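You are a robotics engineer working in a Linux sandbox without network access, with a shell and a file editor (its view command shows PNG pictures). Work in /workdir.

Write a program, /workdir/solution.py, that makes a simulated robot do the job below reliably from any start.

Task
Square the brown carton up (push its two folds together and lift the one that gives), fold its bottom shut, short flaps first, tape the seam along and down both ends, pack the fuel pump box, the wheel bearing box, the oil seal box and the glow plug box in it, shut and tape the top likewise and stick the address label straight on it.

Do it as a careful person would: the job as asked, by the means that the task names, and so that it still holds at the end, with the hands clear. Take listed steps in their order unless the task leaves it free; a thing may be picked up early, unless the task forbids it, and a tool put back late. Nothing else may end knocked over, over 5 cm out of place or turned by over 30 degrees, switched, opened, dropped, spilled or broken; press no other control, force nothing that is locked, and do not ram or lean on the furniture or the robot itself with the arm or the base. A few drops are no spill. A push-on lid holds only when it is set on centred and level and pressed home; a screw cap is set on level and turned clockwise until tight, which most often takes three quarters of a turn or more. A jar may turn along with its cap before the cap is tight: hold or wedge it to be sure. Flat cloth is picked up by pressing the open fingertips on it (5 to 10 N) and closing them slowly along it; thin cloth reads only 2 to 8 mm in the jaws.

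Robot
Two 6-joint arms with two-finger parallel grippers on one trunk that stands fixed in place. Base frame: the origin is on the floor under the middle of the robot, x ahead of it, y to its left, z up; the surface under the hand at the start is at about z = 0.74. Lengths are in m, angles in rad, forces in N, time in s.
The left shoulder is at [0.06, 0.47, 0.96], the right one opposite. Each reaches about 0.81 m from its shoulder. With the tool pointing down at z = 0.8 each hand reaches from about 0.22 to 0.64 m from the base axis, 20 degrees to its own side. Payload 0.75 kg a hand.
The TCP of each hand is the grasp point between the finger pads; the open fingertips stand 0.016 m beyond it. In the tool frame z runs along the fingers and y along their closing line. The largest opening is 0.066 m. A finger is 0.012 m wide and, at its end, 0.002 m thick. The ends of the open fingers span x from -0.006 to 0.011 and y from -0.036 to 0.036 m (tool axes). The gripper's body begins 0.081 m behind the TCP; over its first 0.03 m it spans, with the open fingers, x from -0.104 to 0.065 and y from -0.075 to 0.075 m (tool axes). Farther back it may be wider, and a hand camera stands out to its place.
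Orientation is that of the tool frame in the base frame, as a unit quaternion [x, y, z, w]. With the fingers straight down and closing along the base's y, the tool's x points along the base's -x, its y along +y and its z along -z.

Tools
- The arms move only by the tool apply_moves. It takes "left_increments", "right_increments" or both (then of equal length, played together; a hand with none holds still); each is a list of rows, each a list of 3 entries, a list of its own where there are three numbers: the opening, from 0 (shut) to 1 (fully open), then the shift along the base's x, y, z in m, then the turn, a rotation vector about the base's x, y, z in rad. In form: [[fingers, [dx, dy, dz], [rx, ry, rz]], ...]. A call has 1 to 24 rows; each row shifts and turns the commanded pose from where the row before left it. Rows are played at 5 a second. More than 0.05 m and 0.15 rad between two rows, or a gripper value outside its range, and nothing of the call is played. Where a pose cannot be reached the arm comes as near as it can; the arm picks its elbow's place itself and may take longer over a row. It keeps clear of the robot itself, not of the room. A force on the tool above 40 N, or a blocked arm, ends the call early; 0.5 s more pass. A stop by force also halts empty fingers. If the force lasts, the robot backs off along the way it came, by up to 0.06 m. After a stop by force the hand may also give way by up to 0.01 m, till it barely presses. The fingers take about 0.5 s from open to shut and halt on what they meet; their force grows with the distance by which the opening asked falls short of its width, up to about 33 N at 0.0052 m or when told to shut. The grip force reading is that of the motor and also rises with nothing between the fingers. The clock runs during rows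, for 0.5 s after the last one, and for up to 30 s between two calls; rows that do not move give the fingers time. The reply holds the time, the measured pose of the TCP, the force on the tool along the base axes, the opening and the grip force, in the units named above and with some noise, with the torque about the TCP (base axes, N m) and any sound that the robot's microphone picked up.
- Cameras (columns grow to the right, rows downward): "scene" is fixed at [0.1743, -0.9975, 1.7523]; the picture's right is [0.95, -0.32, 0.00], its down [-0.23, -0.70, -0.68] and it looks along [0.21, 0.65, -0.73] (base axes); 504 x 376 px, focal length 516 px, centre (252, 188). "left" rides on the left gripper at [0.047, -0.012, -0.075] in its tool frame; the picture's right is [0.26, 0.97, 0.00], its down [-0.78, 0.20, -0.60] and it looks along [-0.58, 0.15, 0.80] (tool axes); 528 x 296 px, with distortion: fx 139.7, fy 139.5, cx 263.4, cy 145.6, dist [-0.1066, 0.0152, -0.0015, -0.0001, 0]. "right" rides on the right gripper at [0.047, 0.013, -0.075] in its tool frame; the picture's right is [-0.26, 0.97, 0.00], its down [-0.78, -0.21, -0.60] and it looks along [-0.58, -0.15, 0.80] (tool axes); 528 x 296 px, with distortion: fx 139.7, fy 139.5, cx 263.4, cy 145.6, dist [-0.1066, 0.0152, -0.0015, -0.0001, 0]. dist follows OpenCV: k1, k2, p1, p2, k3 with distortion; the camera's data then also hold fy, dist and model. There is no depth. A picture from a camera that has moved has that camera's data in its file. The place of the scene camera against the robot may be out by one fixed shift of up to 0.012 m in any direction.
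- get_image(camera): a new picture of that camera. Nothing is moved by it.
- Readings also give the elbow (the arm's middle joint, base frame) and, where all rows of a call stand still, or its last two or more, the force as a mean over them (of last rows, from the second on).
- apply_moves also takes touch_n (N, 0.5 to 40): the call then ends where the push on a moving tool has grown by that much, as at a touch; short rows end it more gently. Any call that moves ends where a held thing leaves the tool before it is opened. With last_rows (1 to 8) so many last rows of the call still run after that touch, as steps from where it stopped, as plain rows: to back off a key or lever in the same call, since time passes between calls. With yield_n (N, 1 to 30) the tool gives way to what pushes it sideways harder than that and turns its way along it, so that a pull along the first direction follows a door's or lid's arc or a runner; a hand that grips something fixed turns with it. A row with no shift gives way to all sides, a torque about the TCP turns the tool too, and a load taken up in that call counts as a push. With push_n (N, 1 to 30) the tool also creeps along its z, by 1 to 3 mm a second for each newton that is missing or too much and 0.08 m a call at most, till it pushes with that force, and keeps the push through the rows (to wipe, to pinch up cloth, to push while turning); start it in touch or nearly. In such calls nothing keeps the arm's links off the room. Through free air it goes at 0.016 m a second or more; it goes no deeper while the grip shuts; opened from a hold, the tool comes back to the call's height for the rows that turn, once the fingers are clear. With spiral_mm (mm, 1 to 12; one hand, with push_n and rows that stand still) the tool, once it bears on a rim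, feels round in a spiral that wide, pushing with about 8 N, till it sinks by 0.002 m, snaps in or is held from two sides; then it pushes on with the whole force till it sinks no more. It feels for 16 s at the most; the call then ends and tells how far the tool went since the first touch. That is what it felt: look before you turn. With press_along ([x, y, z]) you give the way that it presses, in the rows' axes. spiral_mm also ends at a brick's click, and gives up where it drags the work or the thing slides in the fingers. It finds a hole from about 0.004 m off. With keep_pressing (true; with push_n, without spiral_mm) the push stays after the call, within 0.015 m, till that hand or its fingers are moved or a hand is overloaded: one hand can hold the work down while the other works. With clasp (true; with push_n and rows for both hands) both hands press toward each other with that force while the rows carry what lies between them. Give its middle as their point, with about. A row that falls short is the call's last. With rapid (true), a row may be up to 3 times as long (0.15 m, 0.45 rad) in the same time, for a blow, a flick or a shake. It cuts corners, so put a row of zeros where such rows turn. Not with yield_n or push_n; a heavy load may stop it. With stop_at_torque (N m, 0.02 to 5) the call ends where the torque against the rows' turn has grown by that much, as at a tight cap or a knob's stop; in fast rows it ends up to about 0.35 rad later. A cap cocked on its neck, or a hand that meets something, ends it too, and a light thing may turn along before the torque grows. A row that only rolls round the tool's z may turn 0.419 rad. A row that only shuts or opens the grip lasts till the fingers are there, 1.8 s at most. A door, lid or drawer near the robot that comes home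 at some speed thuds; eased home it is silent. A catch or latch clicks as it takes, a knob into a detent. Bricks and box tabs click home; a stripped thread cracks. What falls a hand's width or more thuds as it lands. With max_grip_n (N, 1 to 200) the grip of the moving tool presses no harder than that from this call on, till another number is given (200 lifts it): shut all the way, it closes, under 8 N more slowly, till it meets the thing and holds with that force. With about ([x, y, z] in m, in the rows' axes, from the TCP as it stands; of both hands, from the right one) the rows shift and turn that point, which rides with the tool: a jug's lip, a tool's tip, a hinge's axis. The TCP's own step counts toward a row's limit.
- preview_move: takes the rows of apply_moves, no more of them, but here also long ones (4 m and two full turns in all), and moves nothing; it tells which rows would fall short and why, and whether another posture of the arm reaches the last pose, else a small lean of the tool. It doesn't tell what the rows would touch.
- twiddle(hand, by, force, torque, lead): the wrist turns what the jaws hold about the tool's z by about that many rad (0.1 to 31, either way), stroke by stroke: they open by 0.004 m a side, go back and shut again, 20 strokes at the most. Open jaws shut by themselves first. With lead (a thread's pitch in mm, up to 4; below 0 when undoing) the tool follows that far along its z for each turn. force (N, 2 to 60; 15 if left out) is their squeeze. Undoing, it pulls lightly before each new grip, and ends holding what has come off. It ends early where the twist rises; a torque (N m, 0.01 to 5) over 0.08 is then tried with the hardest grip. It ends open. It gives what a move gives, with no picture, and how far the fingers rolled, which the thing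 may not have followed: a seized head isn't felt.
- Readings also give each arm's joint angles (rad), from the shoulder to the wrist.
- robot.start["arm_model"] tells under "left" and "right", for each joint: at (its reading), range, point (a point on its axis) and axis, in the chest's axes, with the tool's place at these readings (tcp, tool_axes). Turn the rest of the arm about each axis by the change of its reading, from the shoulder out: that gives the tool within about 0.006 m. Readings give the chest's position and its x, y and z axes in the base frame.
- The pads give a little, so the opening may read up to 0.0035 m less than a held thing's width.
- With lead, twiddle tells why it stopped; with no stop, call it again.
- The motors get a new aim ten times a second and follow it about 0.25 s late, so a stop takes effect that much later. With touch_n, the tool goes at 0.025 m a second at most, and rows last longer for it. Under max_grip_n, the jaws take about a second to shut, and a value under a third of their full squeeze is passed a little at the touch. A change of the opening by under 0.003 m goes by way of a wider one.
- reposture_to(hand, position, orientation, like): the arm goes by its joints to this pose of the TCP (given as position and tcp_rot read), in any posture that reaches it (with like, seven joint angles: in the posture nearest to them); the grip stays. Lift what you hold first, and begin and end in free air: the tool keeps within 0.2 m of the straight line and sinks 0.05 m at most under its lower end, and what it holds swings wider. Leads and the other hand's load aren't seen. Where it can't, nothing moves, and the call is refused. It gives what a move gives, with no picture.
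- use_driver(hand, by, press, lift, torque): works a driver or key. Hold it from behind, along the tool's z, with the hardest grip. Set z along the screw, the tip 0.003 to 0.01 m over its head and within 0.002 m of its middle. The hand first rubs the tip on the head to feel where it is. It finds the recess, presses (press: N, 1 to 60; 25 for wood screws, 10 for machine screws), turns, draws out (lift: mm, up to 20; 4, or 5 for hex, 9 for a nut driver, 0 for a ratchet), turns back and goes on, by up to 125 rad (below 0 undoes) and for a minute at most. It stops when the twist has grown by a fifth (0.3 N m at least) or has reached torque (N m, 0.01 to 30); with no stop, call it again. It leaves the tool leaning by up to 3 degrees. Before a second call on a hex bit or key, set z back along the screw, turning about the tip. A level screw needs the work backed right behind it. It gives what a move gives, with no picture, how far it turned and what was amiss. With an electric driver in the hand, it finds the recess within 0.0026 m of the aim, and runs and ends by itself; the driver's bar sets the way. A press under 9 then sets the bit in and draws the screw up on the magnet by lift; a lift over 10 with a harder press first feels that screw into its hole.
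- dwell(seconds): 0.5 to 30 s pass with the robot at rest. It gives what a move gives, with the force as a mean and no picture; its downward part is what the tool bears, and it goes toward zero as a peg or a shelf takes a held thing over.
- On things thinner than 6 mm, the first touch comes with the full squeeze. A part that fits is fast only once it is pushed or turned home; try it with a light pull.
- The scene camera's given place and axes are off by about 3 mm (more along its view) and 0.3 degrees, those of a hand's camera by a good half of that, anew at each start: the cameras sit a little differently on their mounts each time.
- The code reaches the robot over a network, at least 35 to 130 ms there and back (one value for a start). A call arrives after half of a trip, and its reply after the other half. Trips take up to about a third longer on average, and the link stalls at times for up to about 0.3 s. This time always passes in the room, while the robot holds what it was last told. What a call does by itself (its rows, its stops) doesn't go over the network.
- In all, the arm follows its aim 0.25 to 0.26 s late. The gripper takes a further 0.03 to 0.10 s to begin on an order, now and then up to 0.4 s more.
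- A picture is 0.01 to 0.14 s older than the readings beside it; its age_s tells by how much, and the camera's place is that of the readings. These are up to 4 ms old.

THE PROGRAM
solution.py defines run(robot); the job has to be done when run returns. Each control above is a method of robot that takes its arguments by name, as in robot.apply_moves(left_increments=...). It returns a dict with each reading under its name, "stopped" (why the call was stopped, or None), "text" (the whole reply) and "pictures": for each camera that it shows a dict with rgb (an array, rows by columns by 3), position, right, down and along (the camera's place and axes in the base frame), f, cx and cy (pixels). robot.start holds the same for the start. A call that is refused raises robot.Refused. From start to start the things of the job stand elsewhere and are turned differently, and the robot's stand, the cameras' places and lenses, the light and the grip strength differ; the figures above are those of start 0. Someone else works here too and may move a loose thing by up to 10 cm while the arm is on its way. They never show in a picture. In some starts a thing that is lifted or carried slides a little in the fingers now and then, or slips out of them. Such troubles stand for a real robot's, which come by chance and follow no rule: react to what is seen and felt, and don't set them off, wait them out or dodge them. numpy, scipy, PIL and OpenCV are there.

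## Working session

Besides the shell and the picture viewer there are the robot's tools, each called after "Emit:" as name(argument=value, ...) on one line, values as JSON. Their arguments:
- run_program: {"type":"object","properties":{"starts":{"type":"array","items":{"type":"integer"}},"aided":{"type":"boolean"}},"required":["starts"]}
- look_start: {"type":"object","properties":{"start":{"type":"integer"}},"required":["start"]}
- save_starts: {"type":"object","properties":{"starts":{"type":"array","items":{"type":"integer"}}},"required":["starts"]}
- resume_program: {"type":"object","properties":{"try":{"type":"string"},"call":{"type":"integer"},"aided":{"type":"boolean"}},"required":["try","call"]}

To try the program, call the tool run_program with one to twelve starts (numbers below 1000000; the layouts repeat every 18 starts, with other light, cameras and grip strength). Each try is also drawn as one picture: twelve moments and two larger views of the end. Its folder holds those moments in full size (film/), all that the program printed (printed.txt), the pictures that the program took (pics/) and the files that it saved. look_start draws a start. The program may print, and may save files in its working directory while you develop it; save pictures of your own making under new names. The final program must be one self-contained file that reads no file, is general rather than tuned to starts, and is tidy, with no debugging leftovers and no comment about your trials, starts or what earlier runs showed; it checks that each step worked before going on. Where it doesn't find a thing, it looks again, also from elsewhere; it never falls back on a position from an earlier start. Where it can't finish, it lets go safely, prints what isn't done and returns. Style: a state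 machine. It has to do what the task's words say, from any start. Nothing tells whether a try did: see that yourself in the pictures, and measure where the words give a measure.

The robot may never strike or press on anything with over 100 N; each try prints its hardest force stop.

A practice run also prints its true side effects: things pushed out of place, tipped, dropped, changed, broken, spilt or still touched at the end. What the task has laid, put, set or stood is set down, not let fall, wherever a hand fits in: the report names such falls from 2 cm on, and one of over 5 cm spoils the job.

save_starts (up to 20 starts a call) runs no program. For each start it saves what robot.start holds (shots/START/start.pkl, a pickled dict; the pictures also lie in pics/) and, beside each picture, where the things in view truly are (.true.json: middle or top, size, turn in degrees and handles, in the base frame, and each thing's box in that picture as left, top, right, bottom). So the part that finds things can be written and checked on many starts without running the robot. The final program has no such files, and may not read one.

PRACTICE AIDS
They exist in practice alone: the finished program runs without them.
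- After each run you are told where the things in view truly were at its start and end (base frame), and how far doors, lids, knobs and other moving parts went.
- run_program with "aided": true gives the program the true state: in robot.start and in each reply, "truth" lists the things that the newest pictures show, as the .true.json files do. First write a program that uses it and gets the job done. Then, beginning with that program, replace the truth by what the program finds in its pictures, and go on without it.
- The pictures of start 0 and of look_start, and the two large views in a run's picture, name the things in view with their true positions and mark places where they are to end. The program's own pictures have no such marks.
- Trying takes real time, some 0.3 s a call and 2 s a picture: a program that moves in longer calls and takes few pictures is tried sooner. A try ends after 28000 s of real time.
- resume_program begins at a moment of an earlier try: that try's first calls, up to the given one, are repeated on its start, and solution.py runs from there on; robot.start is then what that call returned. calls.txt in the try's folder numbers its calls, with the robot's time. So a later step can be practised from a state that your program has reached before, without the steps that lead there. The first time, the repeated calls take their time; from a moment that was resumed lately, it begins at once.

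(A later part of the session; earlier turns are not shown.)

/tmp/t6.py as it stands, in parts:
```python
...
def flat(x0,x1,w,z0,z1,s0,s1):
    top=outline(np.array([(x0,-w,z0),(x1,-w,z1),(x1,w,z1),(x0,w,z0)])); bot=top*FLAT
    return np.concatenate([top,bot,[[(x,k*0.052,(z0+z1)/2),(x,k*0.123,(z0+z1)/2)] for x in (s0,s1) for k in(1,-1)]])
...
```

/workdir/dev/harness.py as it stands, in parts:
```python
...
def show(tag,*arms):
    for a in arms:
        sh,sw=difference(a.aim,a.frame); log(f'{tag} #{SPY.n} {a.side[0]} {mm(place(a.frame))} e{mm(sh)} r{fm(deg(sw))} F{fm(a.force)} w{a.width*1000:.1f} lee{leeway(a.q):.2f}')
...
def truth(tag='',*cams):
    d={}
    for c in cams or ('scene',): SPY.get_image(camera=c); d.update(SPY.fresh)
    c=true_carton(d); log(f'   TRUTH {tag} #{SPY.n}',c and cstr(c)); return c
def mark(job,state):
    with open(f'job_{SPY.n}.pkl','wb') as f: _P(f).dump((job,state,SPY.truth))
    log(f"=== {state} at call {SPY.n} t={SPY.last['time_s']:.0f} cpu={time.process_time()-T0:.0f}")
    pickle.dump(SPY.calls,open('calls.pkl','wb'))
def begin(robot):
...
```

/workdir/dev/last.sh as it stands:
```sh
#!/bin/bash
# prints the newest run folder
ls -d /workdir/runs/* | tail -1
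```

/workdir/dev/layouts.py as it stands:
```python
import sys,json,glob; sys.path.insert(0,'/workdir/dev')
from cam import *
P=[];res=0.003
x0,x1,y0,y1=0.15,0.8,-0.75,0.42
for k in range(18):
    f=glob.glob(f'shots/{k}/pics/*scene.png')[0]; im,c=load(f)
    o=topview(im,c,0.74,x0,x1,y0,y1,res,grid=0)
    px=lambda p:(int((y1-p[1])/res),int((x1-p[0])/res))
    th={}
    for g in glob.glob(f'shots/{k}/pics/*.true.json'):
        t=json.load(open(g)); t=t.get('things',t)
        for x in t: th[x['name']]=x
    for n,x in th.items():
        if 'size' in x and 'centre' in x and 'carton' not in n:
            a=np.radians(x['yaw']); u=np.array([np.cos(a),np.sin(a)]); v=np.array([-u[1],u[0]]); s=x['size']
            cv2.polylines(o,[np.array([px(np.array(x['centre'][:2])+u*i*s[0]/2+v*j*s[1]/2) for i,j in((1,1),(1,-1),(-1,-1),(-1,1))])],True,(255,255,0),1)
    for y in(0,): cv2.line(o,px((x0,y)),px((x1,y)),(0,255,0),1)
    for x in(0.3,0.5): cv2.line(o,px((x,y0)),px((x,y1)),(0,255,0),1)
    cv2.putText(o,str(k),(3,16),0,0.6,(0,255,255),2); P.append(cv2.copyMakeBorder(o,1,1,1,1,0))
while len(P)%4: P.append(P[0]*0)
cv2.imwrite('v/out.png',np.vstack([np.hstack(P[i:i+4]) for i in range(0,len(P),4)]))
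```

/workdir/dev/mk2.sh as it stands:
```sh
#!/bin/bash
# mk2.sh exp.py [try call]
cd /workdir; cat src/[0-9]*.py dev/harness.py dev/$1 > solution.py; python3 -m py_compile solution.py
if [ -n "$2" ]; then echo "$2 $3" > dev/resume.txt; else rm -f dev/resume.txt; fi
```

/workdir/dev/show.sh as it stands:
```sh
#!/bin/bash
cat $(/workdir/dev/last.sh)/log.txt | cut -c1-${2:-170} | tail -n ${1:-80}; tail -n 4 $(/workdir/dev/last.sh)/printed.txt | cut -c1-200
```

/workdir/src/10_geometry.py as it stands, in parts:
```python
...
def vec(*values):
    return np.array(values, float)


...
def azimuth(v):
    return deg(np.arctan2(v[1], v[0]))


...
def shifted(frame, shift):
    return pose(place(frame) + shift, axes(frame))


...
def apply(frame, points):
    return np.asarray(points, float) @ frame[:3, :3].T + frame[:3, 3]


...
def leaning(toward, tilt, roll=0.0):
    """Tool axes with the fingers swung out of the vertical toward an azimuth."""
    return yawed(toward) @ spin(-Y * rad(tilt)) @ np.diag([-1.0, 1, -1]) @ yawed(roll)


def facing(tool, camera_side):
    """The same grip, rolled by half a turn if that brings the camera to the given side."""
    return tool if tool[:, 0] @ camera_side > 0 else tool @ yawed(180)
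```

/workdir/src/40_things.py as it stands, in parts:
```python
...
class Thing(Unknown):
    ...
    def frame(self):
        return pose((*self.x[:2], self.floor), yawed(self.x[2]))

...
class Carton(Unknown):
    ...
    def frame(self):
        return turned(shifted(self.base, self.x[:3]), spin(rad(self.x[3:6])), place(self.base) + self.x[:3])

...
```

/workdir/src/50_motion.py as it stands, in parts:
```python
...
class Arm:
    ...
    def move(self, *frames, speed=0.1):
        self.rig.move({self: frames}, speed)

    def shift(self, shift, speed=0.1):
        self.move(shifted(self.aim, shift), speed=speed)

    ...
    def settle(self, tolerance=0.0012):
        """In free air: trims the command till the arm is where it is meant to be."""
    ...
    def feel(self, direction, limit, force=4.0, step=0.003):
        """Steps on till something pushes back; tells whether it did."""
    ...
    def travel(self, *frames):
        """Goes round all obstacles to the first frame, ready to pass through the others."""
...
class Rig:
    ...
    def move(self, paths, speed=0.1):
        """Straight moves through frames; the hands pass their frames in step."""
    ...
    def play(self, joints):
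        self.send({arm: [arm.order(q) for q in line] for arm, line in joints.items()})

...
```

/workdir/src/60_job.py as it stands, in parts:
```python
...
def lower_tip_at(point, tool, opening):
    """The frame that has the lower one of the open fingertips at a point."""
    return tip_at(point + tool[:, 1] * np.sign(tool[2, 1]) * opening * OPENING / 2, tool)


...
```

```bash
cd /workdir/dev; for f in g3.py g4.py g5.py g6.py g7.py; do echo "#### $f"; cat $f; done; ls ../runs | tail -30; ls ../shots
```

```text
#### g3.py
def shear(b,c,ths,share=(0.0,0.0)):
    u,n,w=c.R.T; th0=rad(c.th); pl,pr=b.cmd['left'][0],b.cmd['right'][0]
    def to(th):
        s=0.15*(np.cos(th0)-np.cos(rad(th))); h=0.15*(np.sin(rad(th))-np.sin(th0))
        return (pl+u*s*share[0]-n*h*share[1],),(pr-u*s*(1-share[0])+n*h*(1-share[1]),)
    P=[to(t) for t in np.linspace(c.th,ths,int(abs(ths-c.th)/6)+2)[1:]]
    b.move(left=[p[0] for p in P],right=[p[1] for p in P],step=0.015)
    return truth(b,ths)
def run(robot):
    b=Bot(robot); c=Carton(*b.ctx['c'])
    c=shear(b,c,146); c=shear(b,c,95)
    b.move(left=(None,None,0.35),hold=2); truth(b,'released')
    b.by('right',-c.R[:,2]*0.05); c=truth(b,'left out')
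    b.goto('left',[(V(0.30,0.10,1.02),tool(-60,45))])
    p,R=b.meas('right'); print('right in flap',mm(c.R.T@(p-c.flap('back','bottom',along=0.11))), np.round(c.R.T@R,2))
    Rv=flaphand(axes(-180,90),20)
    b.move(right=(V(0.38,-0.28,1.06),Rv),step=0.02,turn=0.08); c=truth(b,'vertical',('scene','right'))
    p,R=b.meas('right'); print('right in flap',mm(c.R.T@(p-c.flap('back','bottom',along=0.11))), np.round(c.R.T@R,2))
    print([mm(c.flap(n,'top',along=a)) for n in ('front','back') for a in (-.11,.11)])
    b.mark('vertical')
    robot.dwell(seconds=30); b.n+=1; truth(b,'later')
#### g4.py
def st_stand(b,cx=0.37,cy=-0.16):
    c=Carton(*b.ctx['c'])
    A=axes(-180,90); dR=A@c.R.T
    p,R=b.cmd['right']; o=V(cx,cy,0.74+0.1265+0.02)
    b.move(right=(o+dR@(p-c.o),dR@R),step=0.02,turn=0.06); c=truth(b,'above')
    b.by('right',-Z*(c.o[2]-0.8665-0.004),step=0.005); b.feel('right',step=0.003,lim=3,n=6); truth(b,'down')
    b.move(right=(None,None,0.4),hold=2); b.by('right',Z*0.07); c=truth(b,'stood',('scene','right')); b.mark('stood')
def hold_left(b,c,press=0.03):
    RL=tool(-75,80,0); E=c.flap('front','bottom')
    P=E+hdir(-75)*0.015
    b.goto('left',[(tip(P+Z*0.07,RL),RL),(tip(P,RL),RL)],1.0)
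    b.by('left',-Z*0.035); b.feel('left',step=0.005,lim=5); b.by('left',-Z*press,step=0.008); truth(b,'held',('scene','left')); b.mark('held')
def run(robot):
    b=Bot(robot); st_stand(b); c=Carton(*b.ctx['c']); hold_left(b,c,0.02)
#### g5.py
def run(robot):
    b=Bot(robot); c=Carton(*b.ctx['c'])
    R=tool(0,0); n='right'
    H=c.flap(n,'bottom',0); i=-c.wall(n)[2]
    P=lambda x,z: tip(H+i*x+Z*z,R)
    b.goto('right',[(P(-0.03,0.11),R),(P(-0.03,0.06),R),(P(0.05,-0.01),R)],0.0)
    b.move(right=(P(-0.02,0.062),)); b.settle(right=(P(-0.02,0.058),R),n=1)
    off=b.cmd['right'][0]-b.meas('right')[0]
    b.move(right=[(P(0.02,0.05)+off,),(P(0.045,0.03)+off,)],step=0.01); truth(b,'50')
    b.move(right=(P(0.045,0.0)+off,),step=0.01); truth(b,'90')
    b.move(right=(P(0.045,0.06)+off,),step=0.02); truth(b,'free')
    for x,z in ((0.03,-0.012),(0.022,-0.02),(0.018,-0.03)):
        b.move(right=[(P(x,0.02)+off,),(P(x,z)+off,)],step=0.01); truth(b,f'{x} {z}'); print('   tip',mm(b.meas('right')[0]-Z*0.016-H))
        b.move(right=(P(x,0.05)+off,),step=0.02); truth(b,'free')
    b.mark('near folded')
#### g6.py
def st_stand0(b,al,cx,cy):
    c=Carton(*b.ctx['c'])
    A=axes(al,90); dR=A@c.R.T
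    p,R=b.cmd['right']; o=V(cx,cy,0.74+0.1265+0.02)
    b.move(right=(o+dR@(p-c.o),dR@R),step=0.02,turn=0.06); c=truth(b,'above')
    b.by('right',-Z*(c.o[2]-0.8665-0.004),step=0.005); b.feel('right',step=0.003,lim=3,n=6)
    b.move(right=(None,None,0.4),hold=2); b.by('right',Z*0.07); c=truth(b,'stood',('scene','right')); b.mark('stood')
def st_short(b,end='bottom'):
    c=Carton(*b.ctx['c']); u=c.R[:,0]; al=azim(u)
    R={'left':tool(al,28,0),'right':tool(al+180,10,0)}; N={'left':'left','right':'right'}
    H={h:c.flap(N[h],end,0) for h in R}; I={'left':u,'right':-u}
    P=lambda h,x,z: tip(H[h]+I[h]*x+Z*z,R[h])
    for h in ('right','left'): b.goto(h,[(P(h,-0.035,0.12),R[h]),(P(h,-0.03,0.06),R[h]),(P(h,0.05,-0.01),R[h])],1.0)
    b.move(**{h:(P(h,-0.025,0.062),) for h in R}); b.settle(n=1,**{h:(P(h,-0.025,0.058),R[h]) for h in R})
    off={h:b.cmd[h][0]-b.meas(h)[0] for h in R}
    go=lambda *xz,step=0.01: b.move(step=step,**{h:[(P(h,x,z)+off[h],) for x,z in xz] for h in R})
    go((0.02,0.05)); truth(b,'20')
    go((0.04,0.035)); truth(b,'50',('scene','right'))
    go((0.045,0.0)); truth(b,'90'); b.mark('90')
    go((0.045,0.07),step=0.02); truth(b,'free')
    for x,z in ((0.04,-0.015),(0.025,-0.025)):
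        go((x,0.03),(x,z)); truth(b,f'{x} {z}'); print('   tips',[mm(b.meas(h)[0]-P(h,0,0)) for h in R])
        go((x,0.06),step=0.02); truth(b,'free')
    b.mark('short folded')
def st_turn(b,al,cx,cy,end='bottom',wall='back'):
    c=Carton(*b.ctx['c']); a0=azim(c.R[:,0]); a0=(a0-al+180)%360-180+al
    E=c.flap(wall,end,FLAP-0.014); R=tool(a0+180,0); o=V(cx,cy,c.o[2])
    def at(f,dz):
        D=Rz(rad((al-a0)*f)); return (c.o+(o-c.o)*f+D@(E-c.o)+Z*dz,D@R)
    path=[at(f,0.05) for f in np.linspace(0,1,5)]
    b.goto('right',[(E+Z*0.07,R),(E,R)]+path,0.5)
    b.settle(right=(E+Z*0.04,R),n=1); b.by('right',-Z*0.04,step=0.015); b.settle(right=(E,R),n=1); off=b.cmd['right'][0]-E
    b.move(right=(None,None,0.0),hold=2)
    b.move(right=[(p+off,R_) for p,R_ in path+[at(1,0.012)]],step=0.02,turn=0.08); b.feel('right',step=0.003,lim=3,n=9)
    b.move(right=(None,None,0.4),hold=2); b.by('right',Z*0.08); truth(b,'turned',('scene','right')); b.mark('turned')
def run(robot):
    b=Bot(robot); b.by('left',V(-0.05,0.08,0.05)); st_turn(b,-90,0.36,-0.16); st_short(b)
#### g7.py
def rake(b,n,end='bottom',t=30,h='right',side=None,along=0.0):
    c=Carton(*b.ctx['c']); H=c.flap(n,end,0,along=along); i=-c.wall(n)[2]; i=unit(i*[1,1,0]); short=n in('left','right')
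    a0=rad(c.fl.get((n,end),0)); ex,ez=76*np.sin(a0),76*np.cos(a0)
    R=frame(-Z*np.cos(rad(t))-i*np.sin(rad(t)),i)
    if R[:,0]@(Y if side is None else side)<0: R=R@Rz(np.pi)
    P=lambda x,z: tip(H+i*x/1000+Z*z/1000,R)
    b.goto(h,[(P(ex-20,115),R),(P(-20,60),R),(P(45,30),R),(P(45,-20),R)],0.0)
    b.quiet=True
    b.move(**{h:(P(ex-20,85),)}); b.settle(n=1,**{h:(P(ex-20,80),R)}); b.feel(h,lim=4)
    off=b.cmd[h][0]-P(ex-20,64)
    go=lambda *xz,step=0.008: b.move(step=step,**{h:[(P(x,z)+off,) for x,z in xz]})
    b.quiet=False
    go((ex-18,60),(8,53)); truth(b,'20')
    go((28,42),(45,28)); truth(b,'53')
    if short: go((53,13),(55,-2),(40,-10),(20,-16)); truth(b,'deep')
    else: go((53,13),(55,-4)); truth(b,'90')
    b.last=b.r.dwell(seconds=5); b.n+=1
    go((35,120),step=0.03); truth(b,'free'); b.mark('raked '+n)
def side_hand(az,tilt,camdir):
    R=tool(az,tilt,90)
    return R if R[:,0]@camdir>0 else R@Rz(np.pi)
def st_long1(b,end='bottom'):
    c=Carton(*b.ctx['c']); n='front' if c.wall('front')[2][1]>0 else 'back'
    e=c.R[:,0]*np.sign(c.R[0,0]); i=-c.wall(n)[2]; i=unit(i*[1,1,0])
    M=(c.flap('left',end)+c.flap('right',end))/2+i*0.03; zh=c.flap('left',end,0)[2]
    R=frame(-Z,e); R=R if R[1,0]>0 else R@Rz(np.pi)
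    H=c.flap(n,end,0)-e*0.05
    L=lambda x,z,t: (tip(H+i*x/1000+Z*z/1000,side_hand(-80,t,X)),side_hand(-80,t,X))
    b.goto('left',[L(-30,130,88),L(20,90,88),L(70,50,70),L(60,0,55)],0.0)
    b.goto('right',[(tip(M+Z*0.1,R),R),(tip(M-Z*0.04,R),R)],0.3)
    b.move(right=(tip(M+Z*0.01,R),)); b.settle(right=(tip(M-Z*0.012,R),R),n=2)
    b.move(right=(None,None,1.0),hold=2); truth(b,'spread',('scene','right'))
    b.by('right',-Z*(M[2]-zh+0.002),0.88,step=0.005); truth(b,'both down',('scene','right')); b.mark('both down')
    b.move(left=L(20,115,88)); b.settle(left=L(20,105,88),n=1); b.feel('left',lim=4); off=b.cmd['left'][0]-L(20,86,88)[0]
    go=lambda *p,step=0.008: b.move(step=step,left=[(L(*q)[0]+off,L(*q)[1]) for q in p])
    go((22,76,88),(48,66,85)); truth(b,'20')
    go((66,44,75)); truth(b,'45'); b.mark('45')
    b.move(right=(None,None,0.3),hold=1); b.by('right',Z*0.12+i*0.05); truth(b,'out')
    go((70,10,65),(66,-16,58)); truth(b,'90'); b.last=b.r.dwell(seconds=5); b.n+=1
    go((40,90,65),step=0.03); truth(b,'free'); b.mark('long1')
def st_bar(b,end='bottom',along=-0.06,press=0.028):
    c=Carton(*b.ctx['c']); e=c.R[:,0]*np.sign(c.R[0,0])
    S=(c.flap('front',end,0)+c.flap('back',end,0))/2+e*along
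    R=side_hand(-80,62,X); P=lambda z: tip(S+hdir(-80)*0.022+Z*z,R)
    b.goto('left',[(P(0.09),R),(P(-0.02),R)],0.0)
    b.move(left=(P(0.065),)); b.settle(left=(P(0.055),R),n=1)
    b.by('left',-Z*(0.05+press),step=0.008); truth(b,'bar',('scene','left')); b.mark('bar')
def lab(b,tag,cams=('scene','left','right')):
    d={}
    for c in cams: d.update({t['name']:t for t in b.pic(c).get('truth',[])})
    t=d.get('address label'); print('   LABEL',tag,t and (t['centre'],t['yaw'],t['tilt'],t['size']),'tcp',mm(truepose(b,'left')[0]))
def run(robot):
    b=Bot(robot)
    R=side_hand(0,50,Y); E=V(0.39,-0.07,0.75)
    b.goto('right',[(V(0.44,-0.20,0.83),tool(90,60,180))],1.0)
    P=lambda d,z=0: cmdpose('left',tip(E+X*d+Z*z,R),R,b.q('left'))
    b.move(left=[P(0,0.15),P(0.0,0.10)]); b.settle(left=P(0,0.10),n=2); lab(b,'above',('scene','right'))
    for d,z in ((0.012,0.075),(0.0,0.05),(-0.006,0.03),(-0.008,0.015)):
        b.move(left=P(d,z+0.0),step=0.006); b.settle(left=P(d,z),n=1); lab(b,z,('scene','right'))
    b.mark('low')
    b.move(left=(None,None,0.3),hold=3); lab(b,'open',('scene','right'))
    b.by('left',-X*0.02,step=0.005); lab(b,'back',('scene','right'))
    b.by('left',-X*0.04+Z*0.04,step=0.005); lab(b,'back',('scene','right'))
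028_start1
029_start1
030_start1
031_start1
032_start1
033_start1
034_start1
035_start1
036_start1
037_start1
038_start1
039_start1
040_start1
041_start1
042_start1
043_start1
044_start1
045_start1
046_start1
047_start1
048_start1
049_start1
050_start1
050_start14
050_start4
051_start1
052_start1
053_start0
054_start4
055_start4
0
1
10
11
12
13
14
15
16
17
2
3
4
5
6
7
8
9
```

View /workdir/start0/pics/000_scene.png

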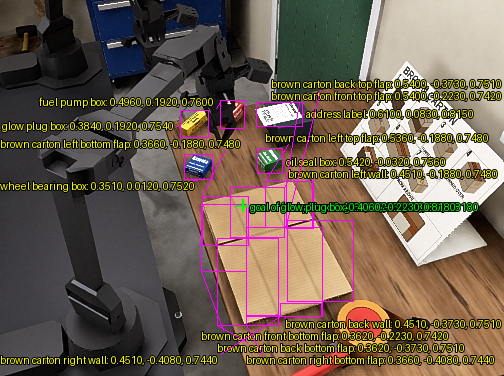

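```bash
cd /workdir/dev; for f in g1.py g2.py f1.py f2.py f3.py; do echo "#### $f"; cat $f; done; cd ..; python3 dev/layouts.py; cat runs/055_start4/log.txt | cut -c1-170
```

```text
#### g1.py
def st_hook(b):
    c=truth(b,'start',('scene','right'))
    E=c.flap('back','bottom',along=0.11-0.045)
    d=V(max(0,0.335-E[0]),0,0)
    if d[0]>0.005:
        R=tool(0,0); p=c.o*[1,1,0]+Z*0.7525
        b.goto('right',[(tip(p+Z*0.1,R),R),(tip(p,R),R)],1.0); b.move(right=(tip(p+Z*0.012,R),)); b.feel('right')
        b.by('right',d*1.1,step=0.01); b.by('right',Z*0.1); c=truth(b,'dragged',('scene','right'))
    ax=-c.R[:,2]; u=c.R[:,0]
    E=c.flap('back','bottom',along=0.11-0.045); E[2]=0.742
    g=0.45; RR=flaphand(axes(azim(u),40),20)
    A=axes(-135,40); P=V(0.31,-0.2,1.07)
    RL=tool(-60,45,0); H=c.wall('left')[0]
    lift=[(E+u*0.04+Z*0.22,RR),(P,flaphand(A,20))]
    b.goto('left',[(tip(H+Z*0.1,RL),RL),(tip(H,RL),RL)],1.0)
    b.goto('right',[(low(E-ax*0.015+Z*0.1,RR,g),RR),(low(E-ax*0.015,RR,g),RR)]+lift,g)
    b.move(left=(tip(H+Z*0.025,RL),),right=(low(E-ax*0.015+Z*0.015,RR,g),))
    b.settle(right=(low(E-ax*0.015+Z*0.008,RR,g),RR),n=2)
    b.feel('left'); b.by('left',-Z*0.015); b.feel('right',step=0.003,lim=5)
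    b.by('right',Z*0.004)
    b.by('right',ax*0.01,step=0.004)
    for i in range(10):
        b.by('right',ax*0.004)
        if -b.F('right')@ax>4.5: break
    b.by('right',ax*0.003+Z*0.017,step=0.004)
    b.by('right',-u*0.02+ax*0.004-Z*0.006,step=0.005)
    b.by('right',u*0.07+ax*0.010-Z*0.003,step=0.006)
    truth(b,'hook',('right',))
    b.by('right',-ax*0.012+Z*0.008,0.0,hold=2); truth(b,'pinch',('right',))
    b.move(left=[(b.cmd['left'][0]+Z*0.1,),(V(0.33,0.14,1.0),)])
    b.move(right=lift,step=0.02,turn=0.08); b.mark('presented')
def st_left(b):
    c=truth(b,'presented',('scene','right'))
    p,R=b.meas('right'); print('right in flap',mm(c.R.T@(p-c.flap('back','bottom',along=0.11))))
    u,n,w=c.R.T; RL=flaphand(c.R,-35); E=c.flap('front','bottom',along=0.165-0.11)
    g=0.3
    b.goto('left',[(E-RL[:,2]*0.10,RL),(E,RL)],g)
    b.move(left=(E-RL[:,2]*0.035,)); b.settle(left=(E-RL[:,2]*0.035,RL)); truth(b,'near',('left','right')); b.mark('near')
    b.by('left',RL[:,2]*0.03,step=0.008); b.settle(left=(E+RL[:,2]*0.0,RL),n=2); truth(b,'in',('left','right'))
    b.by('left',RL[:,2]*0.012,0.0,hold=2); truth(b,'pinched',('left','scene')); b.mark('pinched')
def run(robot):
    b=Bot(robot); st_hook(b); st_left(b)
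#### g2.py
def st_open(b):
    c=Carton(*b.ctx['c']); u,n,w=c.R.T; th0=rad(c.th)
    pl,pr=b.cmd['left'][0],b.cmd['right'][0]; rel0=b.meas('right')[0]-b.meas('left')[0]
    def to(th):
        s=0.15*(np.cos(th0)-np.cos(rad(th))); h=0.15*(np.sin(rad(th))-np.sin(th0))
        return (pl+u*s*0.4-n*h*0.8,),(pr-u*s*0.6+n*h*0.2,)
    last=c.th
    for th in (25,45,70,90,105,115,125,90):
        P=[to(t) for t in np.linspace(last,th,int(abs(th-last)/8)+2)[1:]]; last=th
        b.move(left=[p[0] for p in P],right=[p[1] for p in P],step=0.015)
        d=c.R.T@(b.meas('right')[0]-b.meas('left')[0]-rel0)+0.15*V(np.cos(th0),np.sin(th0),0)
        print('   cmd',th,'hands',mm(d),f'{deg(np.arccos(np.clip(d[0]/0.15,-1,1))):.0f}'); truth(b,th)
    b.mark('opened')
def run(robot):
    b=Bot(robot); st_open(b)
#### f1.py
def run(robot):
    b=Bot(robot); c=truth(b,'start',('scene','right'))
    E=c.flap('back','bottom',along=0.11-0.045)
    d=V(max(0,0.335-E[0]),0,0)
    if d[0]>0.005:
        R=tool(0,0); p=c.o*[1,1,0]+Z*0.7525
        b.goto('right',[(tip(p+Z*0.1,R),R),(tip(p,R),R)],1.0); b.move(right=(tip(p+Z*0.012,R),)); b.feel('right')
        b.by('right',d*1.1,step=0.01); b.by('right',Z*0.1); c=truth(b,'dragged',('scene','right'))
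    ax=-c.R[:,2]; az=deg(np.arctan2(ax[1],ax[0]))
    E=c.flap('back','bottom',along=0.11-0.045); E[2]=0.742     # near edge, 45 mm from D
    g=0.45; psi=20; slope=40
    def hand(lift,psi):   # tool axes with the flap's plane rising by lift
        n=Z*np.cos(rad(lift))+ax*np.sin(rad(lift)); d=ax*np.cos(rad(lift))-Z*np.sin(rad(lift))
        return frame(d*np.cos(rad(psi))-c.R[:,0]*np.sin(rad(psi)),n*sgn)
    P0=V(0.39,-0.20,0.991)
    for sgn in (1,-1):
        RR=hand(slope,psi)
        if RR[:,0]@c.R[:,0]<0: break        # camera toward A
    RL=tool(-60,45,0); H=c.wall('left')[0]
    RS=hand(90,psi)
    plan=[(low(E-ax*0.015+Z*0.1,RR,g),RR),(low(E-ax*0.015,RR,g),RR),(E+ax*0.01+Z*0.28,RR)]
    b.goto('left',[(tip(H+Z*0.1,RL),RL),(tip(H,RL),RL)],1.0); b.goto('right',plan,g)
    b.move(left=(tip(H+Z*0.025,RL),),right=(low(E-ax*0.015+Z*0.015,RR,g),))
    b.settle(right=(low(E-ax*0.015+Z*0.012,RR,g),RR))
    b.feel('left'); b.by('left',-Z*0.015); b.feel('right',step=0.003,lim=5); b.pic('right'); b.mark('down')
    b.by('right',Z*0.005)
    b.by('right',ax*0.02,step=0.004); b.pic('right')
    for i in range(4): b.by('right',ax*0.002+Z*0.005); 
    truth(b,'hook',('right',)); b.mark('hooked')
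    b.move(right=(None,None,0.0),hold=2); truth(b,'pinch',('right',))
    b.by('left',Z*0.12); truth(b,'free')
    b.move(right=(E+ax*0.01+Z*0.28,RR),step=0.02); truth(b,'lifted',('scene','right'))
    b.goto('right',[(P0+Z*0.05,RS),(P0-Z*0.04,RS)]); truth(b,'hanging',('scene','right')); b.mark('hanging')
#### f2.py
def run(robot):
    b=Bot(robot); out=[]
    for roll in (90,-90):
      for az,tilt in ((0,30),(0,40),(0,50),(30,30),(30,40),(30,50),(30,60),(60,40),(60,50),(60,60)):
        R=tool(az,tilt,roll); g=0.45
        p0=low(V(0.45,-0.2,0.742),R,g); p1=low(V(0.19,-0.2,0.742),R,g)
        try: b.goto('right',[(p0+Z*0.12,R),(p0,R),(p0-X*0.15,R)],g)
        except Exception as e: print('fail',e); continue
        rows=[[g,[0,0,-0.12],[0,0,0]]]+[[g,[-0.012,0,0],[0,0,0]]]*21
        r=robot.preview_move(right_increments=rows)
        print(roll,az,tilt,r['text'][:330].replace('\n',' | '))
#### f3.py
def run(robot):
    b=Bot(robot); c=Carton(*b.ctx['c']); ax=-c.R[:,2]; u=c.R[:,0]; RR=b.cmd['right'][1]
    RS=frame(-Z*np.cos(rad(20))-c.R[:,0]*np.sin(rad(20)),ax*np.sign(RR[2,1])); P0=V(0.39,-0.20,0.991)
    b.by('right',Z*0.004)
    b.by('right',ax*0.015,step=0.004)
    for i in range(10):
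        b.by('right',ax*0.004)
        if -b.F('right')@ax>4.5: break
    b.by('right',ax*0.003+Z*0.017,step=0.004); truth(b,'hook',('right',))
    b.by('right',u*0.015+ax*0.004-Z*0.006,step=0.005)
    b.by('right',-u*0.035+ax*0.005-Z*0.004,step=0.005)
    b.by('right',u*0.03+ax*0.005,step=0.005)
    b.by('right',-u*0.01,step=0.005)
    truth(b,'hook',('right',)); b.mark('hooked')
    b.by('right',-ax*0.012+Z*0.008,0.0,hold=2); truth(b,'pinch',('right',))
    b.move(left=[(b.cmd['left'][0]+Z*0.1,),(V(0.33,0.12,1.0),)]); b.by('right',Z*0.27,step=0.02); truth(b,'lifted',('scene','right'))
    b.goto('right',[(P0+Z*0.05,RS),(P0-Z*0.04,RS)]); truth(b,'hanging',('scene','right')); b.mark('hanging')
down #49 l (479,-68,776) e(3,-0,10) r(-0,-0,0) F(-4,3,4) w66.0 lee0.21
down #55 r (472,-424,770) e(-0,2,4) r(0,-0,0) F(-3,-2,6) w66.0 lee0.63
at #57 l (481,-80,784) e(2,0,7) r(-0,-0,0) F(-4,4,1) w66.0 lee0.19
at #57 r (471,-412,772) e(-2,1,1) r(0,0,0) F(2,-1,-1) w66.0 lee0.64
   TRUTH at #58 o(475,-250,746) az-90 w(-1.00,-0.00,-0.00) th2 U(0,0,0,0) L(0,0,0,0)
=== at at call 58 t=77 cpu=0
8 #59 l (464,-95,786) e(-15,-15,9) r(-0,-0,-2) F(-3,3,1) w66.0 lee0.19
8 #59 r (468,-396,772) e(-5,16,1) r(1,0,1) F(1,-0,-2) w66.0 lee0.64
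   TRUTH 8 #60 o(475,-235,746) az-90 w(-1.00,0.01,-0.00) th2 U(0,0,0,0) L(0,0,0,0)
16 #61 l (448,-108,787) e(-31,-28,10) r(-1,0,-3) F(-2,2,1) w66.0 lee0.19
16 #61 r (465,-384,773) e(-7,28,2) r(1,1,2) F(2,0,-2) w66.0 lee0.64
   TRUTH 16 #62 o(473,-223,746) az-91 w(-1.00,0.01,-0.00) th2 U(0,0,0,0) L(0,0,0,0)
up #63 l (449,-109,788) e(-30,-28,11) r(-1,-0,-3) F(-2,1,2) w66.0 lee0.19
up #63 r (462,-384,790) e(-10,28,-1) r(2,1,2) F(2,-0,-3) w66.0 lee0.69
   TRUTH up #64 o(472,-222,756) az-91 w(-1.00,0.02,-0.00) th2 U(0,0,0,0) L(0,0,0,0)
24 #65 l (438,-117,790) e(-41,-36,13) r(-1,-0,-4) F(-0,1,1) w66.0 lee0.19
24 #65 r (460,-375,792) e(-12,38,1) r(2,1,3) F(2,-2,-2) w66.0 lee0.69
   TRUTH 24 #66 o(468,-212,756) az-91 w(-1.00,0.01,0.00) th2 U(0,0,0,0) L(0,0,0,0)
30 #67 l (420,-130,792) e(-59,-50,15) r(-2,-1,-6) F(-2,3,-0) w66.0 lee0.18
30 #67 r (456,-360,793) e(-16,52,2) r(2,2,5) F(1,-1,-2) w66.0 lee0.69
   TRUTH 30 #68 o(463,-198,756) az-90 w(-1.00,0.01,-0.00) th2 U(0,0,0,0) L(0,0,0,0)
up #69 l (421,-132,797) e(-58,-52,20) r(-2,-1,-6) F(-1,3,5) w65.6 lee0.19
up #69 r (458,-360,811) e(-14,52,0) r(2,2,5) F(0,-2,-3) w66.0 lee0.73
   TRUTH up #70 o(465,-199,766) az-90 w(-1.00,0.01,-0.00) th2 U(0,0,0,0) L(0,0,0,0)
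up #71 l (423,-133,802) e(-56,-52,25) r(-2,-1,-6) F(-1,4,7) w65.6 lee0.19
up #71 r (461,-360,832) e(-11,52,1) r(3,1,5) F(1,-3,-5) w66.0 lee0.77
   TRUTH up #72 o(467,-200,776) az-90 w(-1.00,0.00,-0.01) th2 U(0,0,0,0) L(0,0,0,0)
up #73 l (424,-134,809) e(-55,-54,32) r(-3,-1,-6) F(-2,4,6) w65.6 lee0.20
up #73 r (461,-360,851) e(-11,52,0) r(3,1,5) F(1,-2,-5) w66.0 lee0.81
   TRUTH up #74 o(468,-201,786) az-90 w(-1.00,0.00,-0.02) th2 U(0,0,0,-0) L(0,0,0,0)
=== end at call 74 t=90 cpu=1
```

View /workdir/v/out.png

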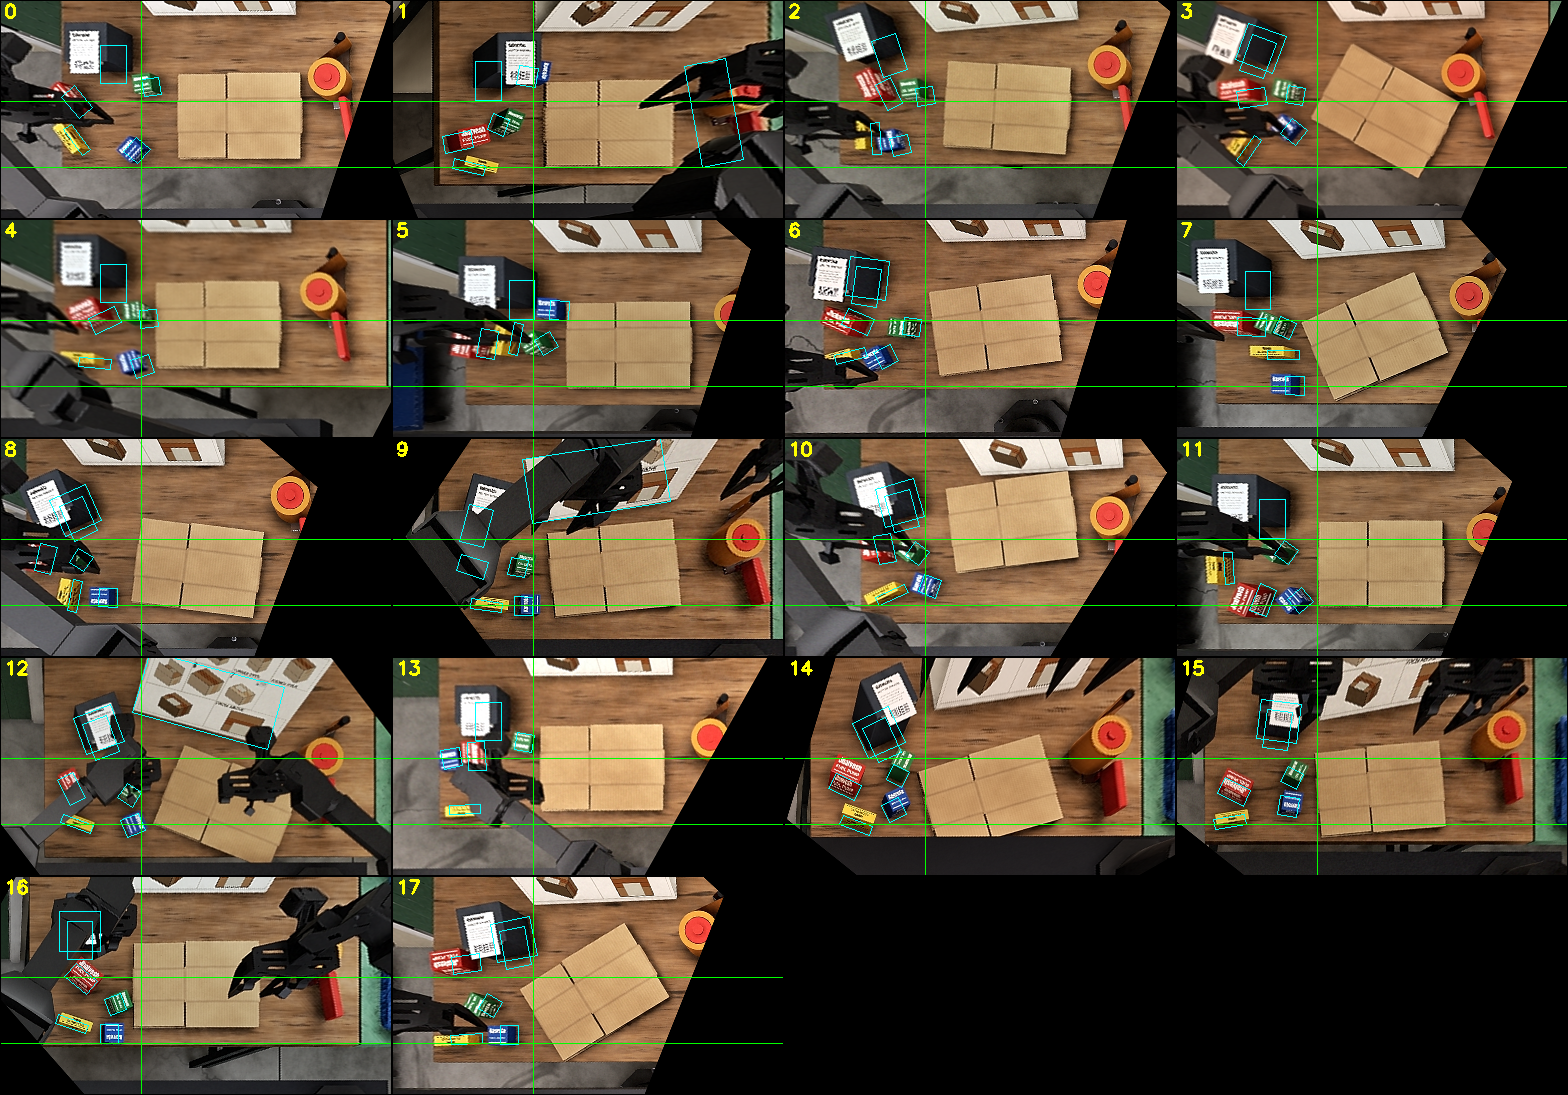

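```bash
cd /workdir; cat > dev/x2.py <<'EOF'
def run(robot):
    job,state=begin(robot); L,R=job.rig.arms
    F=job.flat.frame(); u=F[:3,0]; al=azimuth(u)
    A=apply(F,vec(-0.1835,0,0)); C=apply(F,vec(0.184,0,0))
    RL=leaning(al+25,45,90); RR=leaning(al+180,25,90); RL=facing(RL,-X); RR=facing(RR,-X)
    pl=lambda d,z: lower_tip_at(A+u*d+Z*z,RL,1); pr=lambda d,z: lower_tip_at(C-u*d+Z*z,RR,1)
    L.travel(pl(-0.014,0.09),pl(0,0)); R.travel(pr(-0.012,0.1),pr(0,0),pr(0.05,0.1))
    job.rig.move({L:[pl(-0.014,0.012)],R:[pr(-0.012,0.012)]}); L.settle(); R.settle()
    for a in (L,R): a.feel(-Z,0.03); show('down',a)
    L.shift(Z*0.002); R.shift(Z*0.002)
    job.rig.move({L:[shifted(L.aim,u*0.016)],R:[shifted(R.aim,-u*0.014)]},0.03); show('at',L,R); truth('at'); mark(job,'at')
    def push(f):
        for a,s in ((L,1),(R,-1)): a.loads['press']=(-u*s*f,Z*0.016)
        job.rig.play({L:[L.aim_q]*3,R:[R.aim_q]*3}); show(f,L,R); truth(f)
    push(4); push(8); push(12)
    R.shift(Z*0.02,0.03); show('up',L,R); truth('up')
    R.shift(Z*0.02,0.03); show('up',L,R); truth('up')
    for f in (16,20,24,28): push(f)
    for i in range(2):
        R.shift(Z*0.02,0.03); show('up',L,R); truth('up')
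    mark(job,'end')
EOF
dev/mk2.sh x2.py 054_start4 31
```

```text
(no output)
```

Emit:
resume_program(try="054_start4", call=31, aided=true)

```text
start 4: the program ran to its end; ended at 94 s after 48 calls; force stops 0; side effects: sp carton is still touched; sp carton right is still touched; picture: runs/056_start4/film.png
truly, at the start (base frame, m): brown carton middle [0.475, -0.177, 0.742], turned -90.0 degrees; fuel pump box middle [0.499, 0.108, 0.76], turned -65.0 degrees; brown carton inside top [0.43, -0.177, 0.818], turned -90.0 degrees; wheel bearing box middle [0.361, -0.005, 0.752], turned 19.0 degrees; oil seal box middle [0.504, -0.023, 0.756], turned 6.0 degrees; glow plug box middle [0.37, 0.138, 0.754], turned -94.0 degrees; address label middle [0.61, 0.083, 0.815], turned -90.0 degrees; brown carton left bottom flap middle [0.39, -0.142, 0.748], turned to 0.0 degrees (shut 90.0, open 0.0); brown carton front bottom flap middle [0.386, -0.177, 0.742], turned to 0.0 degrees (shut 90.0, open 0.0); brown carton back bottom flap middle [0.386, -0.327, 0.751], turned to 0.0 degrees (shut 90.0, open 0.0); brown carton left wall middle [0.475, -0.142, 0.748], turned to 2.0 degrees (shut 90.0, open 0.0); brown carton back wall middle [0.475, -0.327, 0.751], turned to 178.0 degrees (shut 90.0, open 0.0); brown carton left top flap middle [0.56, -0.142, 0.748], turned to 0.0 degrees (shut 90.0, open 0.0); brown carton front top flap middle [0.564, -0.177, 0.742], turned to 0.0 degrees (shut 90.0, open 0.0); brown carton back top flap middle [0.564, -0.327, 0.751], turned to 0.0 degrees (shut 90.0, open 0.0)
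truly, at the end (base frame, m): fuel pump box middle [0.499, 0.108, 0.76], turned -65.0 degrees; brown carton inside top [0.404, -0.177, 0.855], turned -83.0 degrees; wheel bearing box middle [0.361, -0.005, 0.752], turned 19.0 degrees; oil seal box middle [0.507, -0.024, 0.756], turned 6.0 degrees; glow plug box middle [0.37, 0.138, 0.754], turned -94.0 degrees; address label middle [0.61, 0.083, 0.815], turned -90.0 degrees; brown carton back wall middle [0.467, -0.335, 0.847], turned to 178.0 degrees (shut 90.0, open 0.0); brown carton left wall middle [0.446, -0.166, 0.776], turned to 2.0 degrees (shut 90.0, open 0.0); brown carton right bottom flap middle [0.386, -0.38, 0.855], turned to -0.0 degrees (shut 90.0, open 0.0); brown carton left top flap middle [0.531, -0.156, 0.775], turned to -0.2 degrees (shut 90.0, open 0.0); brown carton back bottom flap middle [0.378, -0.345, 0.848], turned to 0.0 degrees (shut 90.0, open 0.0); brown carton back top flap middle [0.555, -0.326, 0.846], turned to -0.0 degrees (shut 90.0, open 0.0); brown carton left bottom flap middle [0.362, -0.175, 0.777], turned to 0.0 degrees (shut 90.0, open 0.0); brown carton front bottom flap middle [0.362, -0.21, 0.785], turned to 0.2 degrees (shut 90.0, open 0.0); red tape gun middle [0.514, -0.593, 0.769], turned 10.0 degrees; label feeder middle [0.636, 0.083, 0.777], turned -90.0 degrees
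truly, parts that move: brown carton left bottom flap turns from 90 (shut) to 0 (open) degrees: 0 at the start, 0 to 0 on the way, 0 at the end; brown carton front bottom flap turns from 90 (shut) to 0 (open) degrees: 0 at the start, 0 to 0.2 on the way, 0.2 at the end; brown carton back bottom flap turns from 90 (shut) to 0 (open) degrees: 0 at the start, 0 to 0 on the way, 0 at the end; brown carton left wall turns from 90 (shut) to 0 (open) degrees: 2 at the start, 2 to 2 on the way, 2 at the end; brown carton back wall turns from 90 (shut) to 0 (open) degrees: 178 at the start, 178 to 178 on the way, 178 at the end; brown carton left top flap turns from 90 (shut) to 0 (open) degrees: 0 at the start, -0.2 to 0 on the way, -0.2 at the end; brown carton front top flap turns from 90 (shut) to 0 (open) degrees: 0 at the start, 0 to 0 on the way, 0 at the end; brown carton back top flap turns from 90 (shut) to 0 (open) degrees: 0 at the start, 0 to 0 on the way, -0 at the end
```

```bash
cd /workdir; dev/show.sh
```

```text
down #48 l (479,-67,776) e(3,-1,10) r(-1,-0,0) F(-6,6,9) w66.0 lee0.22
down #53 r (472,-427,769) e(-1,-1,4) r(0,-0,-0) F(-4,0,9) w65.6 lee0.63
at #56 l (481,-80,776) e(5,2,8) r(-0,-0,0) F(-4,7,5) w66.0 lee0.18
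at #56 r (471,-417,770) e(-2,-5,2) r(-0,-0,-0) F(1,-4,3) w66.0 lee0.64
   TRUTH at #57 o(475,-257,746) az-90 w(-1.00,-0.00,0.00) th2 U(0,0,0,0) L(0,0,0,0)
=== at at call 57 t=76 cpu=0
4 #58 l (481,-80,776) e(5,2,8) r(-0,-0,0) F(-1,6,3) w66.0 lee0.17
4 #58 r (471,-416,770) e(-2,-5,2) r(-0,-0,-0) F(-0,-5,-1) w66.0 lee0.64
   TRUTH 4 #59 o(475,-257,746) az-90 w(-1.00,-0.00,0.00) th2 U(0,0,0,0) L(0,0,0,0)
8 #60 l (481,-80,775) e(5,2,7) r(-0,-0,-0) F(-2,10,2) w66.0 lee0.17
8 #60 r (471,-417,770) e(-1,-5,2) r(-0,-0,-1) F(1,-8,0) w66.0 lee0.64
   TRUTH 8 #61 o(475,-257,746) az-90 w(-1.00,-0.00,0.00) th2 U(0,0,0,0) L(0,0,0,0)
12 #62 l (482,-80,774) e(5,2,7) r(-0,-0,0) F(-2,13,4) w66.0 lee0.17
12 #62 r (472,-417,770) e(-1,-5,2) r(-0,-0,-1) F(-0,-11,1) w66.0 lee0.64
   TRUTH 12 #63 o(475,-257,746) az-90 w(-1.00,-0.00,0.00) th2 U(0,0,0,0) L(0,0,0,0)
up #64 l (482,-80,775) e(6,2,7) r(-0,-0,0) F(-3,12,4) w66.0 lee0.17
up #64 r (468,-416,785) e(-5,-5,-2) r(-0,1,-0) F(1,-10,-1) w66.0 lee0.68
   TRUTH up #65 o(473,-257,754) az-90 w(-1.00,0.01,-0.00) th2 U(0,0,0,0) L(0,0,0,0)
up #66 l (481,-80,774) e(5,2,7) r(-0,-0,0) F(-1,10,2) w66.0 lee0.17
up #66 r (469,-415,807) e(-3,-3,-1) r(0,0,-0) F(0,-10,-1) w66.0 lee0.73
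   TRUTH up #67 o(474,-256,765) az-90 w(-1.00,0.00,-0.00) th2 U(0,0,0,0) L(0,0,0,0)
16 #68 l (482,-80,775) e(6,2,7) r(-0,-1,0) F(-2,14,2) w66.0 lee0.17
16 #68 r (469,-415,808) e(-3,-3,1) r(0,1,-0) F(0,-12,-1) w66.0 lee0.73
   TRUTH 16 #69 o(474,-256,766) az-90 w(-1.00,0.00,-0.00) th2 U(0,0,0,0) L(0,0,0,0)
20 #70 l (481,-81,775) e(5,1,7) r(-0,-1,-1) F(1,15,2) w66.0 lee0.17
20 #70 r (470,-415,809) e(-3,-4,2) r(-0,0,-0) F(-1,-15,-0) w66.0 lee0.73
   TRUTH 20 #71 o(474,-257,766) az-90 w(-1.00,0.00,-0.00) th2 U(0,0,0,0) L(0,0,0,0)
24 #72 l (481,-82,775) e(5,1,7) r(-0,-1,-0) F(-1,18,2) w66.0 lee0.17
24 #72 r (470,-415,809) e(-3,-4,2) r(-0,0,-0) F(1,-19,0) w66.0 lee0.73
   TRUTH 24 #73 o(474,-257,766) az-90 w(-1.00,-0.00,-0.00) th2 U(0,0,0,0) L(0,0,0,0)
28 #74 l (482,-81,776) e(6,1,8) r(-0,-1,-0) F(1,19,2) w66.0 lee0.17
28 #74 r (470,-415,809) e(-2,-4,1) r(-0,0,-0) F(1,-21,2) w66.0 lee0.73
   TRUTH 28 #75 o(475,-256,766) az-90 w(-1.00,-0.00,0.00) th2 U(0,0,0,0) L(0,0,0,0)
up #76 l (481,-81,774) e(5,1,7) r(-0,-1,-0) F(1,18,1) w66.0 lee0.17
up #76 r (473,-412,830) e(1,-0,3) r(0,-1,-0) F(-1,-19,2) w66.0 lee0.78
   TRUTH up #77 o(476,-255,776) az-89 w(-1.00,-0.01,0.00) th2 U(0,0,0,0) L(0,0,0,0)
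up #78 l (445,-109,776) e(-31,-27,8) r(-1,-1,-4) F(-2,10,-2) w66.0 lee0.17
up #78 r (468,-382,853) e(-5,30,5) r(2,0,3) F(0,-10,2) w66.0 lee0.82
   TRUTH up #79 o(458,-268,815) az-83 w(-0.99,-0.11,0.01) th2 U(0,-0,0,0) L(0,0,-0,-0)
=== end at call 79 t=94 cpu=2
```

```bash
cd /workdir; cat > dev/x2.py <<'EOF'
def run(robot):
    job,state=begin(robot); L,R=job.rig.arms
    F=job.flat.frame(); u=F[:3,0]; al=azimuth(u)
    def push(f):
        for a,s in ((L,1),(R,-1)): a.loads['press']=(-u*s*f,Z*0.016)
        job.rig.play({L:[L.aim_q]*3,R:[R.aim_q]*3}); show(f,L,R); truth(f)
    push(12); R.shift(Z*0.012,0.03)
    for f in (24,30,35,39,43,46): push(f)
    for i in range(2):
        R.shift(Z*0.015,0.03); show('up',L,R); truth('up')
    mark(job,'end')
EOF
dev/mk2.sh x2.py 056_start4 57
```

```text
(no output)
```

Emit:
resume_program(try="056_start4", call=57, aided=true)

```text
start 4: the program crashed; ended at 84 s after 8 calls; force stops 0; side effects: sp carton is still touched; sp carton right is still touched; picture: runs/057_start4/film.png
truly, at the start (base frame, m): brown carton middle [0.475, -0.177, 0.742], turned -90.0 degrees; fuel pump box middle [0.499, 0.108, 0.76], turned -65.0 degrees; brown carton inside top [0.43, -0.177, 0.818], turned -90.0 degrees; wheel bearing box middle [0.361, -0.005, 0.752], turned 19.0 degrees; oil seal box middle [0.504, -0.023, 0.756], turned 6.0 degrees; glow plug box middle [0.37, 0.138, 0.754], turned -94.0 degrees; address label middle [0.61, 0.083, 0.815], turned -90.0 degrees; brown carton left bottom flap middle [0.39, -0.142, 0.748], turned to 0.0 degrees (shut 90.0, open 0.0); brown carton front bottom flap middle [0.386, -0.177, 0.742], turned to 0.0 degrees (shut 90.0, open 0.0); brown carton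 back bottom flap middle [0.386, -0.327, 0.751], turned to 0.0 degrees (shut 90.0, open 0.0); brown carton left wall middle [0.475, -0.142, 0.748], turned to 2.0 degrees (shut 90.0, open 0.0); brown carton back wall middle [0.475, -0.327, 0.751], turned to 178.0 degrees (shut 90.0, open 0.0); brown carton left top flap middle [0.56, -0.142, 0.748], turned to 0.0 degrees (shut 90.0, open 0.0); brown carton front top flap middle [0.564, -0.177, 0.742], turned to 0.0 degrees (shut 90.0, open 0.0); brown carton back top flap middle [0.564, -0.327, 0.751], turned to 0.0 degrees (shut 90.0, open 0.0)
truly, at the end (base frame, m): fuel pump box middle [0.499, 0.108, 0.76], turned -65.0 degrees; brown carton inside top [0.43, -0.181, 0.822], turned -90.0 degrees; wheel bearing box middle [0.361, -0.005, 0.752], turned 19.0 degrees; oil seal box middle [0.507, -0.024, 0.756], turned 6.0 degrees; glow plug box middle [0.37, 0.138, 0.754], turned -94.0 degrees; address label middle [0.61, 0.083, 0.815], turned -90.0 degrees; brown carton left wall middle [0.475, -0.148, 0.75], turned to 2.0 degrees (shut 90.0, open 0.0); brown carton back wall middle [0.474, -0.333, 0.758], turned to 178.0 degrees (shut 90.0, open 0.0); brown carton right bottom flap middle [0.389, -0.367, 0.753], turned to -0.0 degrees (shut 90.0, open 0.0); brown carton left top flap middle [0.56, -0.148, 0.75], turned to 0.0 degrees (shut 90.0, open 0.0); brown carton left bottom flap middle [0.39, -0.147, 0.75], turned to 0.0 degrees (shut 90.0, open 0.0); brown carton back bottom flap middle [0.385, -0.332, 0.758], turned to 0.0 degrees (shut 90.0, open 0.0); brown carton back top flap middle [0.563, -0.333, 0.758], turned to 0.0 degrees (shut 90.0, open 0.0); brown carton front bottom flap middle [0.386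, -0.182, 0.745], turned to 0.0 degrees (shut 90.0, open 0.0); red tape gun middle [0.514, -0.593, 0.769], turned 10.0 degrees; label feeder middle [0.636, 0.083, 0.777], turned -90.0 degrees
truly, parts that move: brown carton left bottom flap turns from 90 (shut) to 0 (open) degrees: 0 at the start, 0 to 0 on the way, 0 at the end; brown carton front bottom flap turns from 90 (shut) to 0 (open) degrees: 0 at the start, 0 to 0 on the way, 0 at the end; brown carton back bottom flap turns from 90 (shut) to 0 (open) degrees: 0 at the start, 0 to 0 on the way, 0 at the end; brown carton left wall turns from 90 (shut) to 0 (open) degrees: 2 at the start, 2 to 2 on the way, 2 at the end; brown carton back wall turns from 90 (shut) to 0 (open) degrees: 178 at the start, 178 to 178 on the way, 178 at the end; brown carton left top flap turns from 90 (shut) to 0 (open) degrees: 0 at the start, 0 to 0 on the way, 0 at the end; brown carton front top flap turns from 90 (shut) to 0 (open) degrees: 0 at the start, 0 to 0 on the way, 0 at the end; brown carton back top flap turns from 90 (shut) to 0 (open) degrees: 0 at the start, 0 to 0 on the way, 0 at the end
Traceback (most recent call last):
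  File "solution.py", line 1126, in run
    for f in (24,30,35,39,43,46): push(f)
                                  ~~~~^^^
  File "solution.py", line 1124, in push
    job.rig.play({L:[L.aim_q]*3,R:[R.aim_q]*3}); show(f,L,R); truth(f)
    ~~~~~~~~~~~~^^^^^^^^^^^^^^^^^^^^^^^^^^^^^^^
  File "solution.py", line 938, in play
    self.send({arm: [arm.order(q) for q in line] for arm, line in joints.items()})
    ~~~~~~~~~^^^^^^^^^^^^^^^^^^^^^^^^^^^^^^^^^^^^^^^^^^^^^^^^^^^^^^^^^^^^^^^^^^^^^
  File "solution.py", line 954, in send
    raise Trouble(f"a move was cut short: {reply['stopped'] or 'out of reach'}")
<run_path>.Trouble: a move was cut short: stopped in row 3 (right hand): the arm was blocked (hand on something outside); the commanded pose is now the measured one
```

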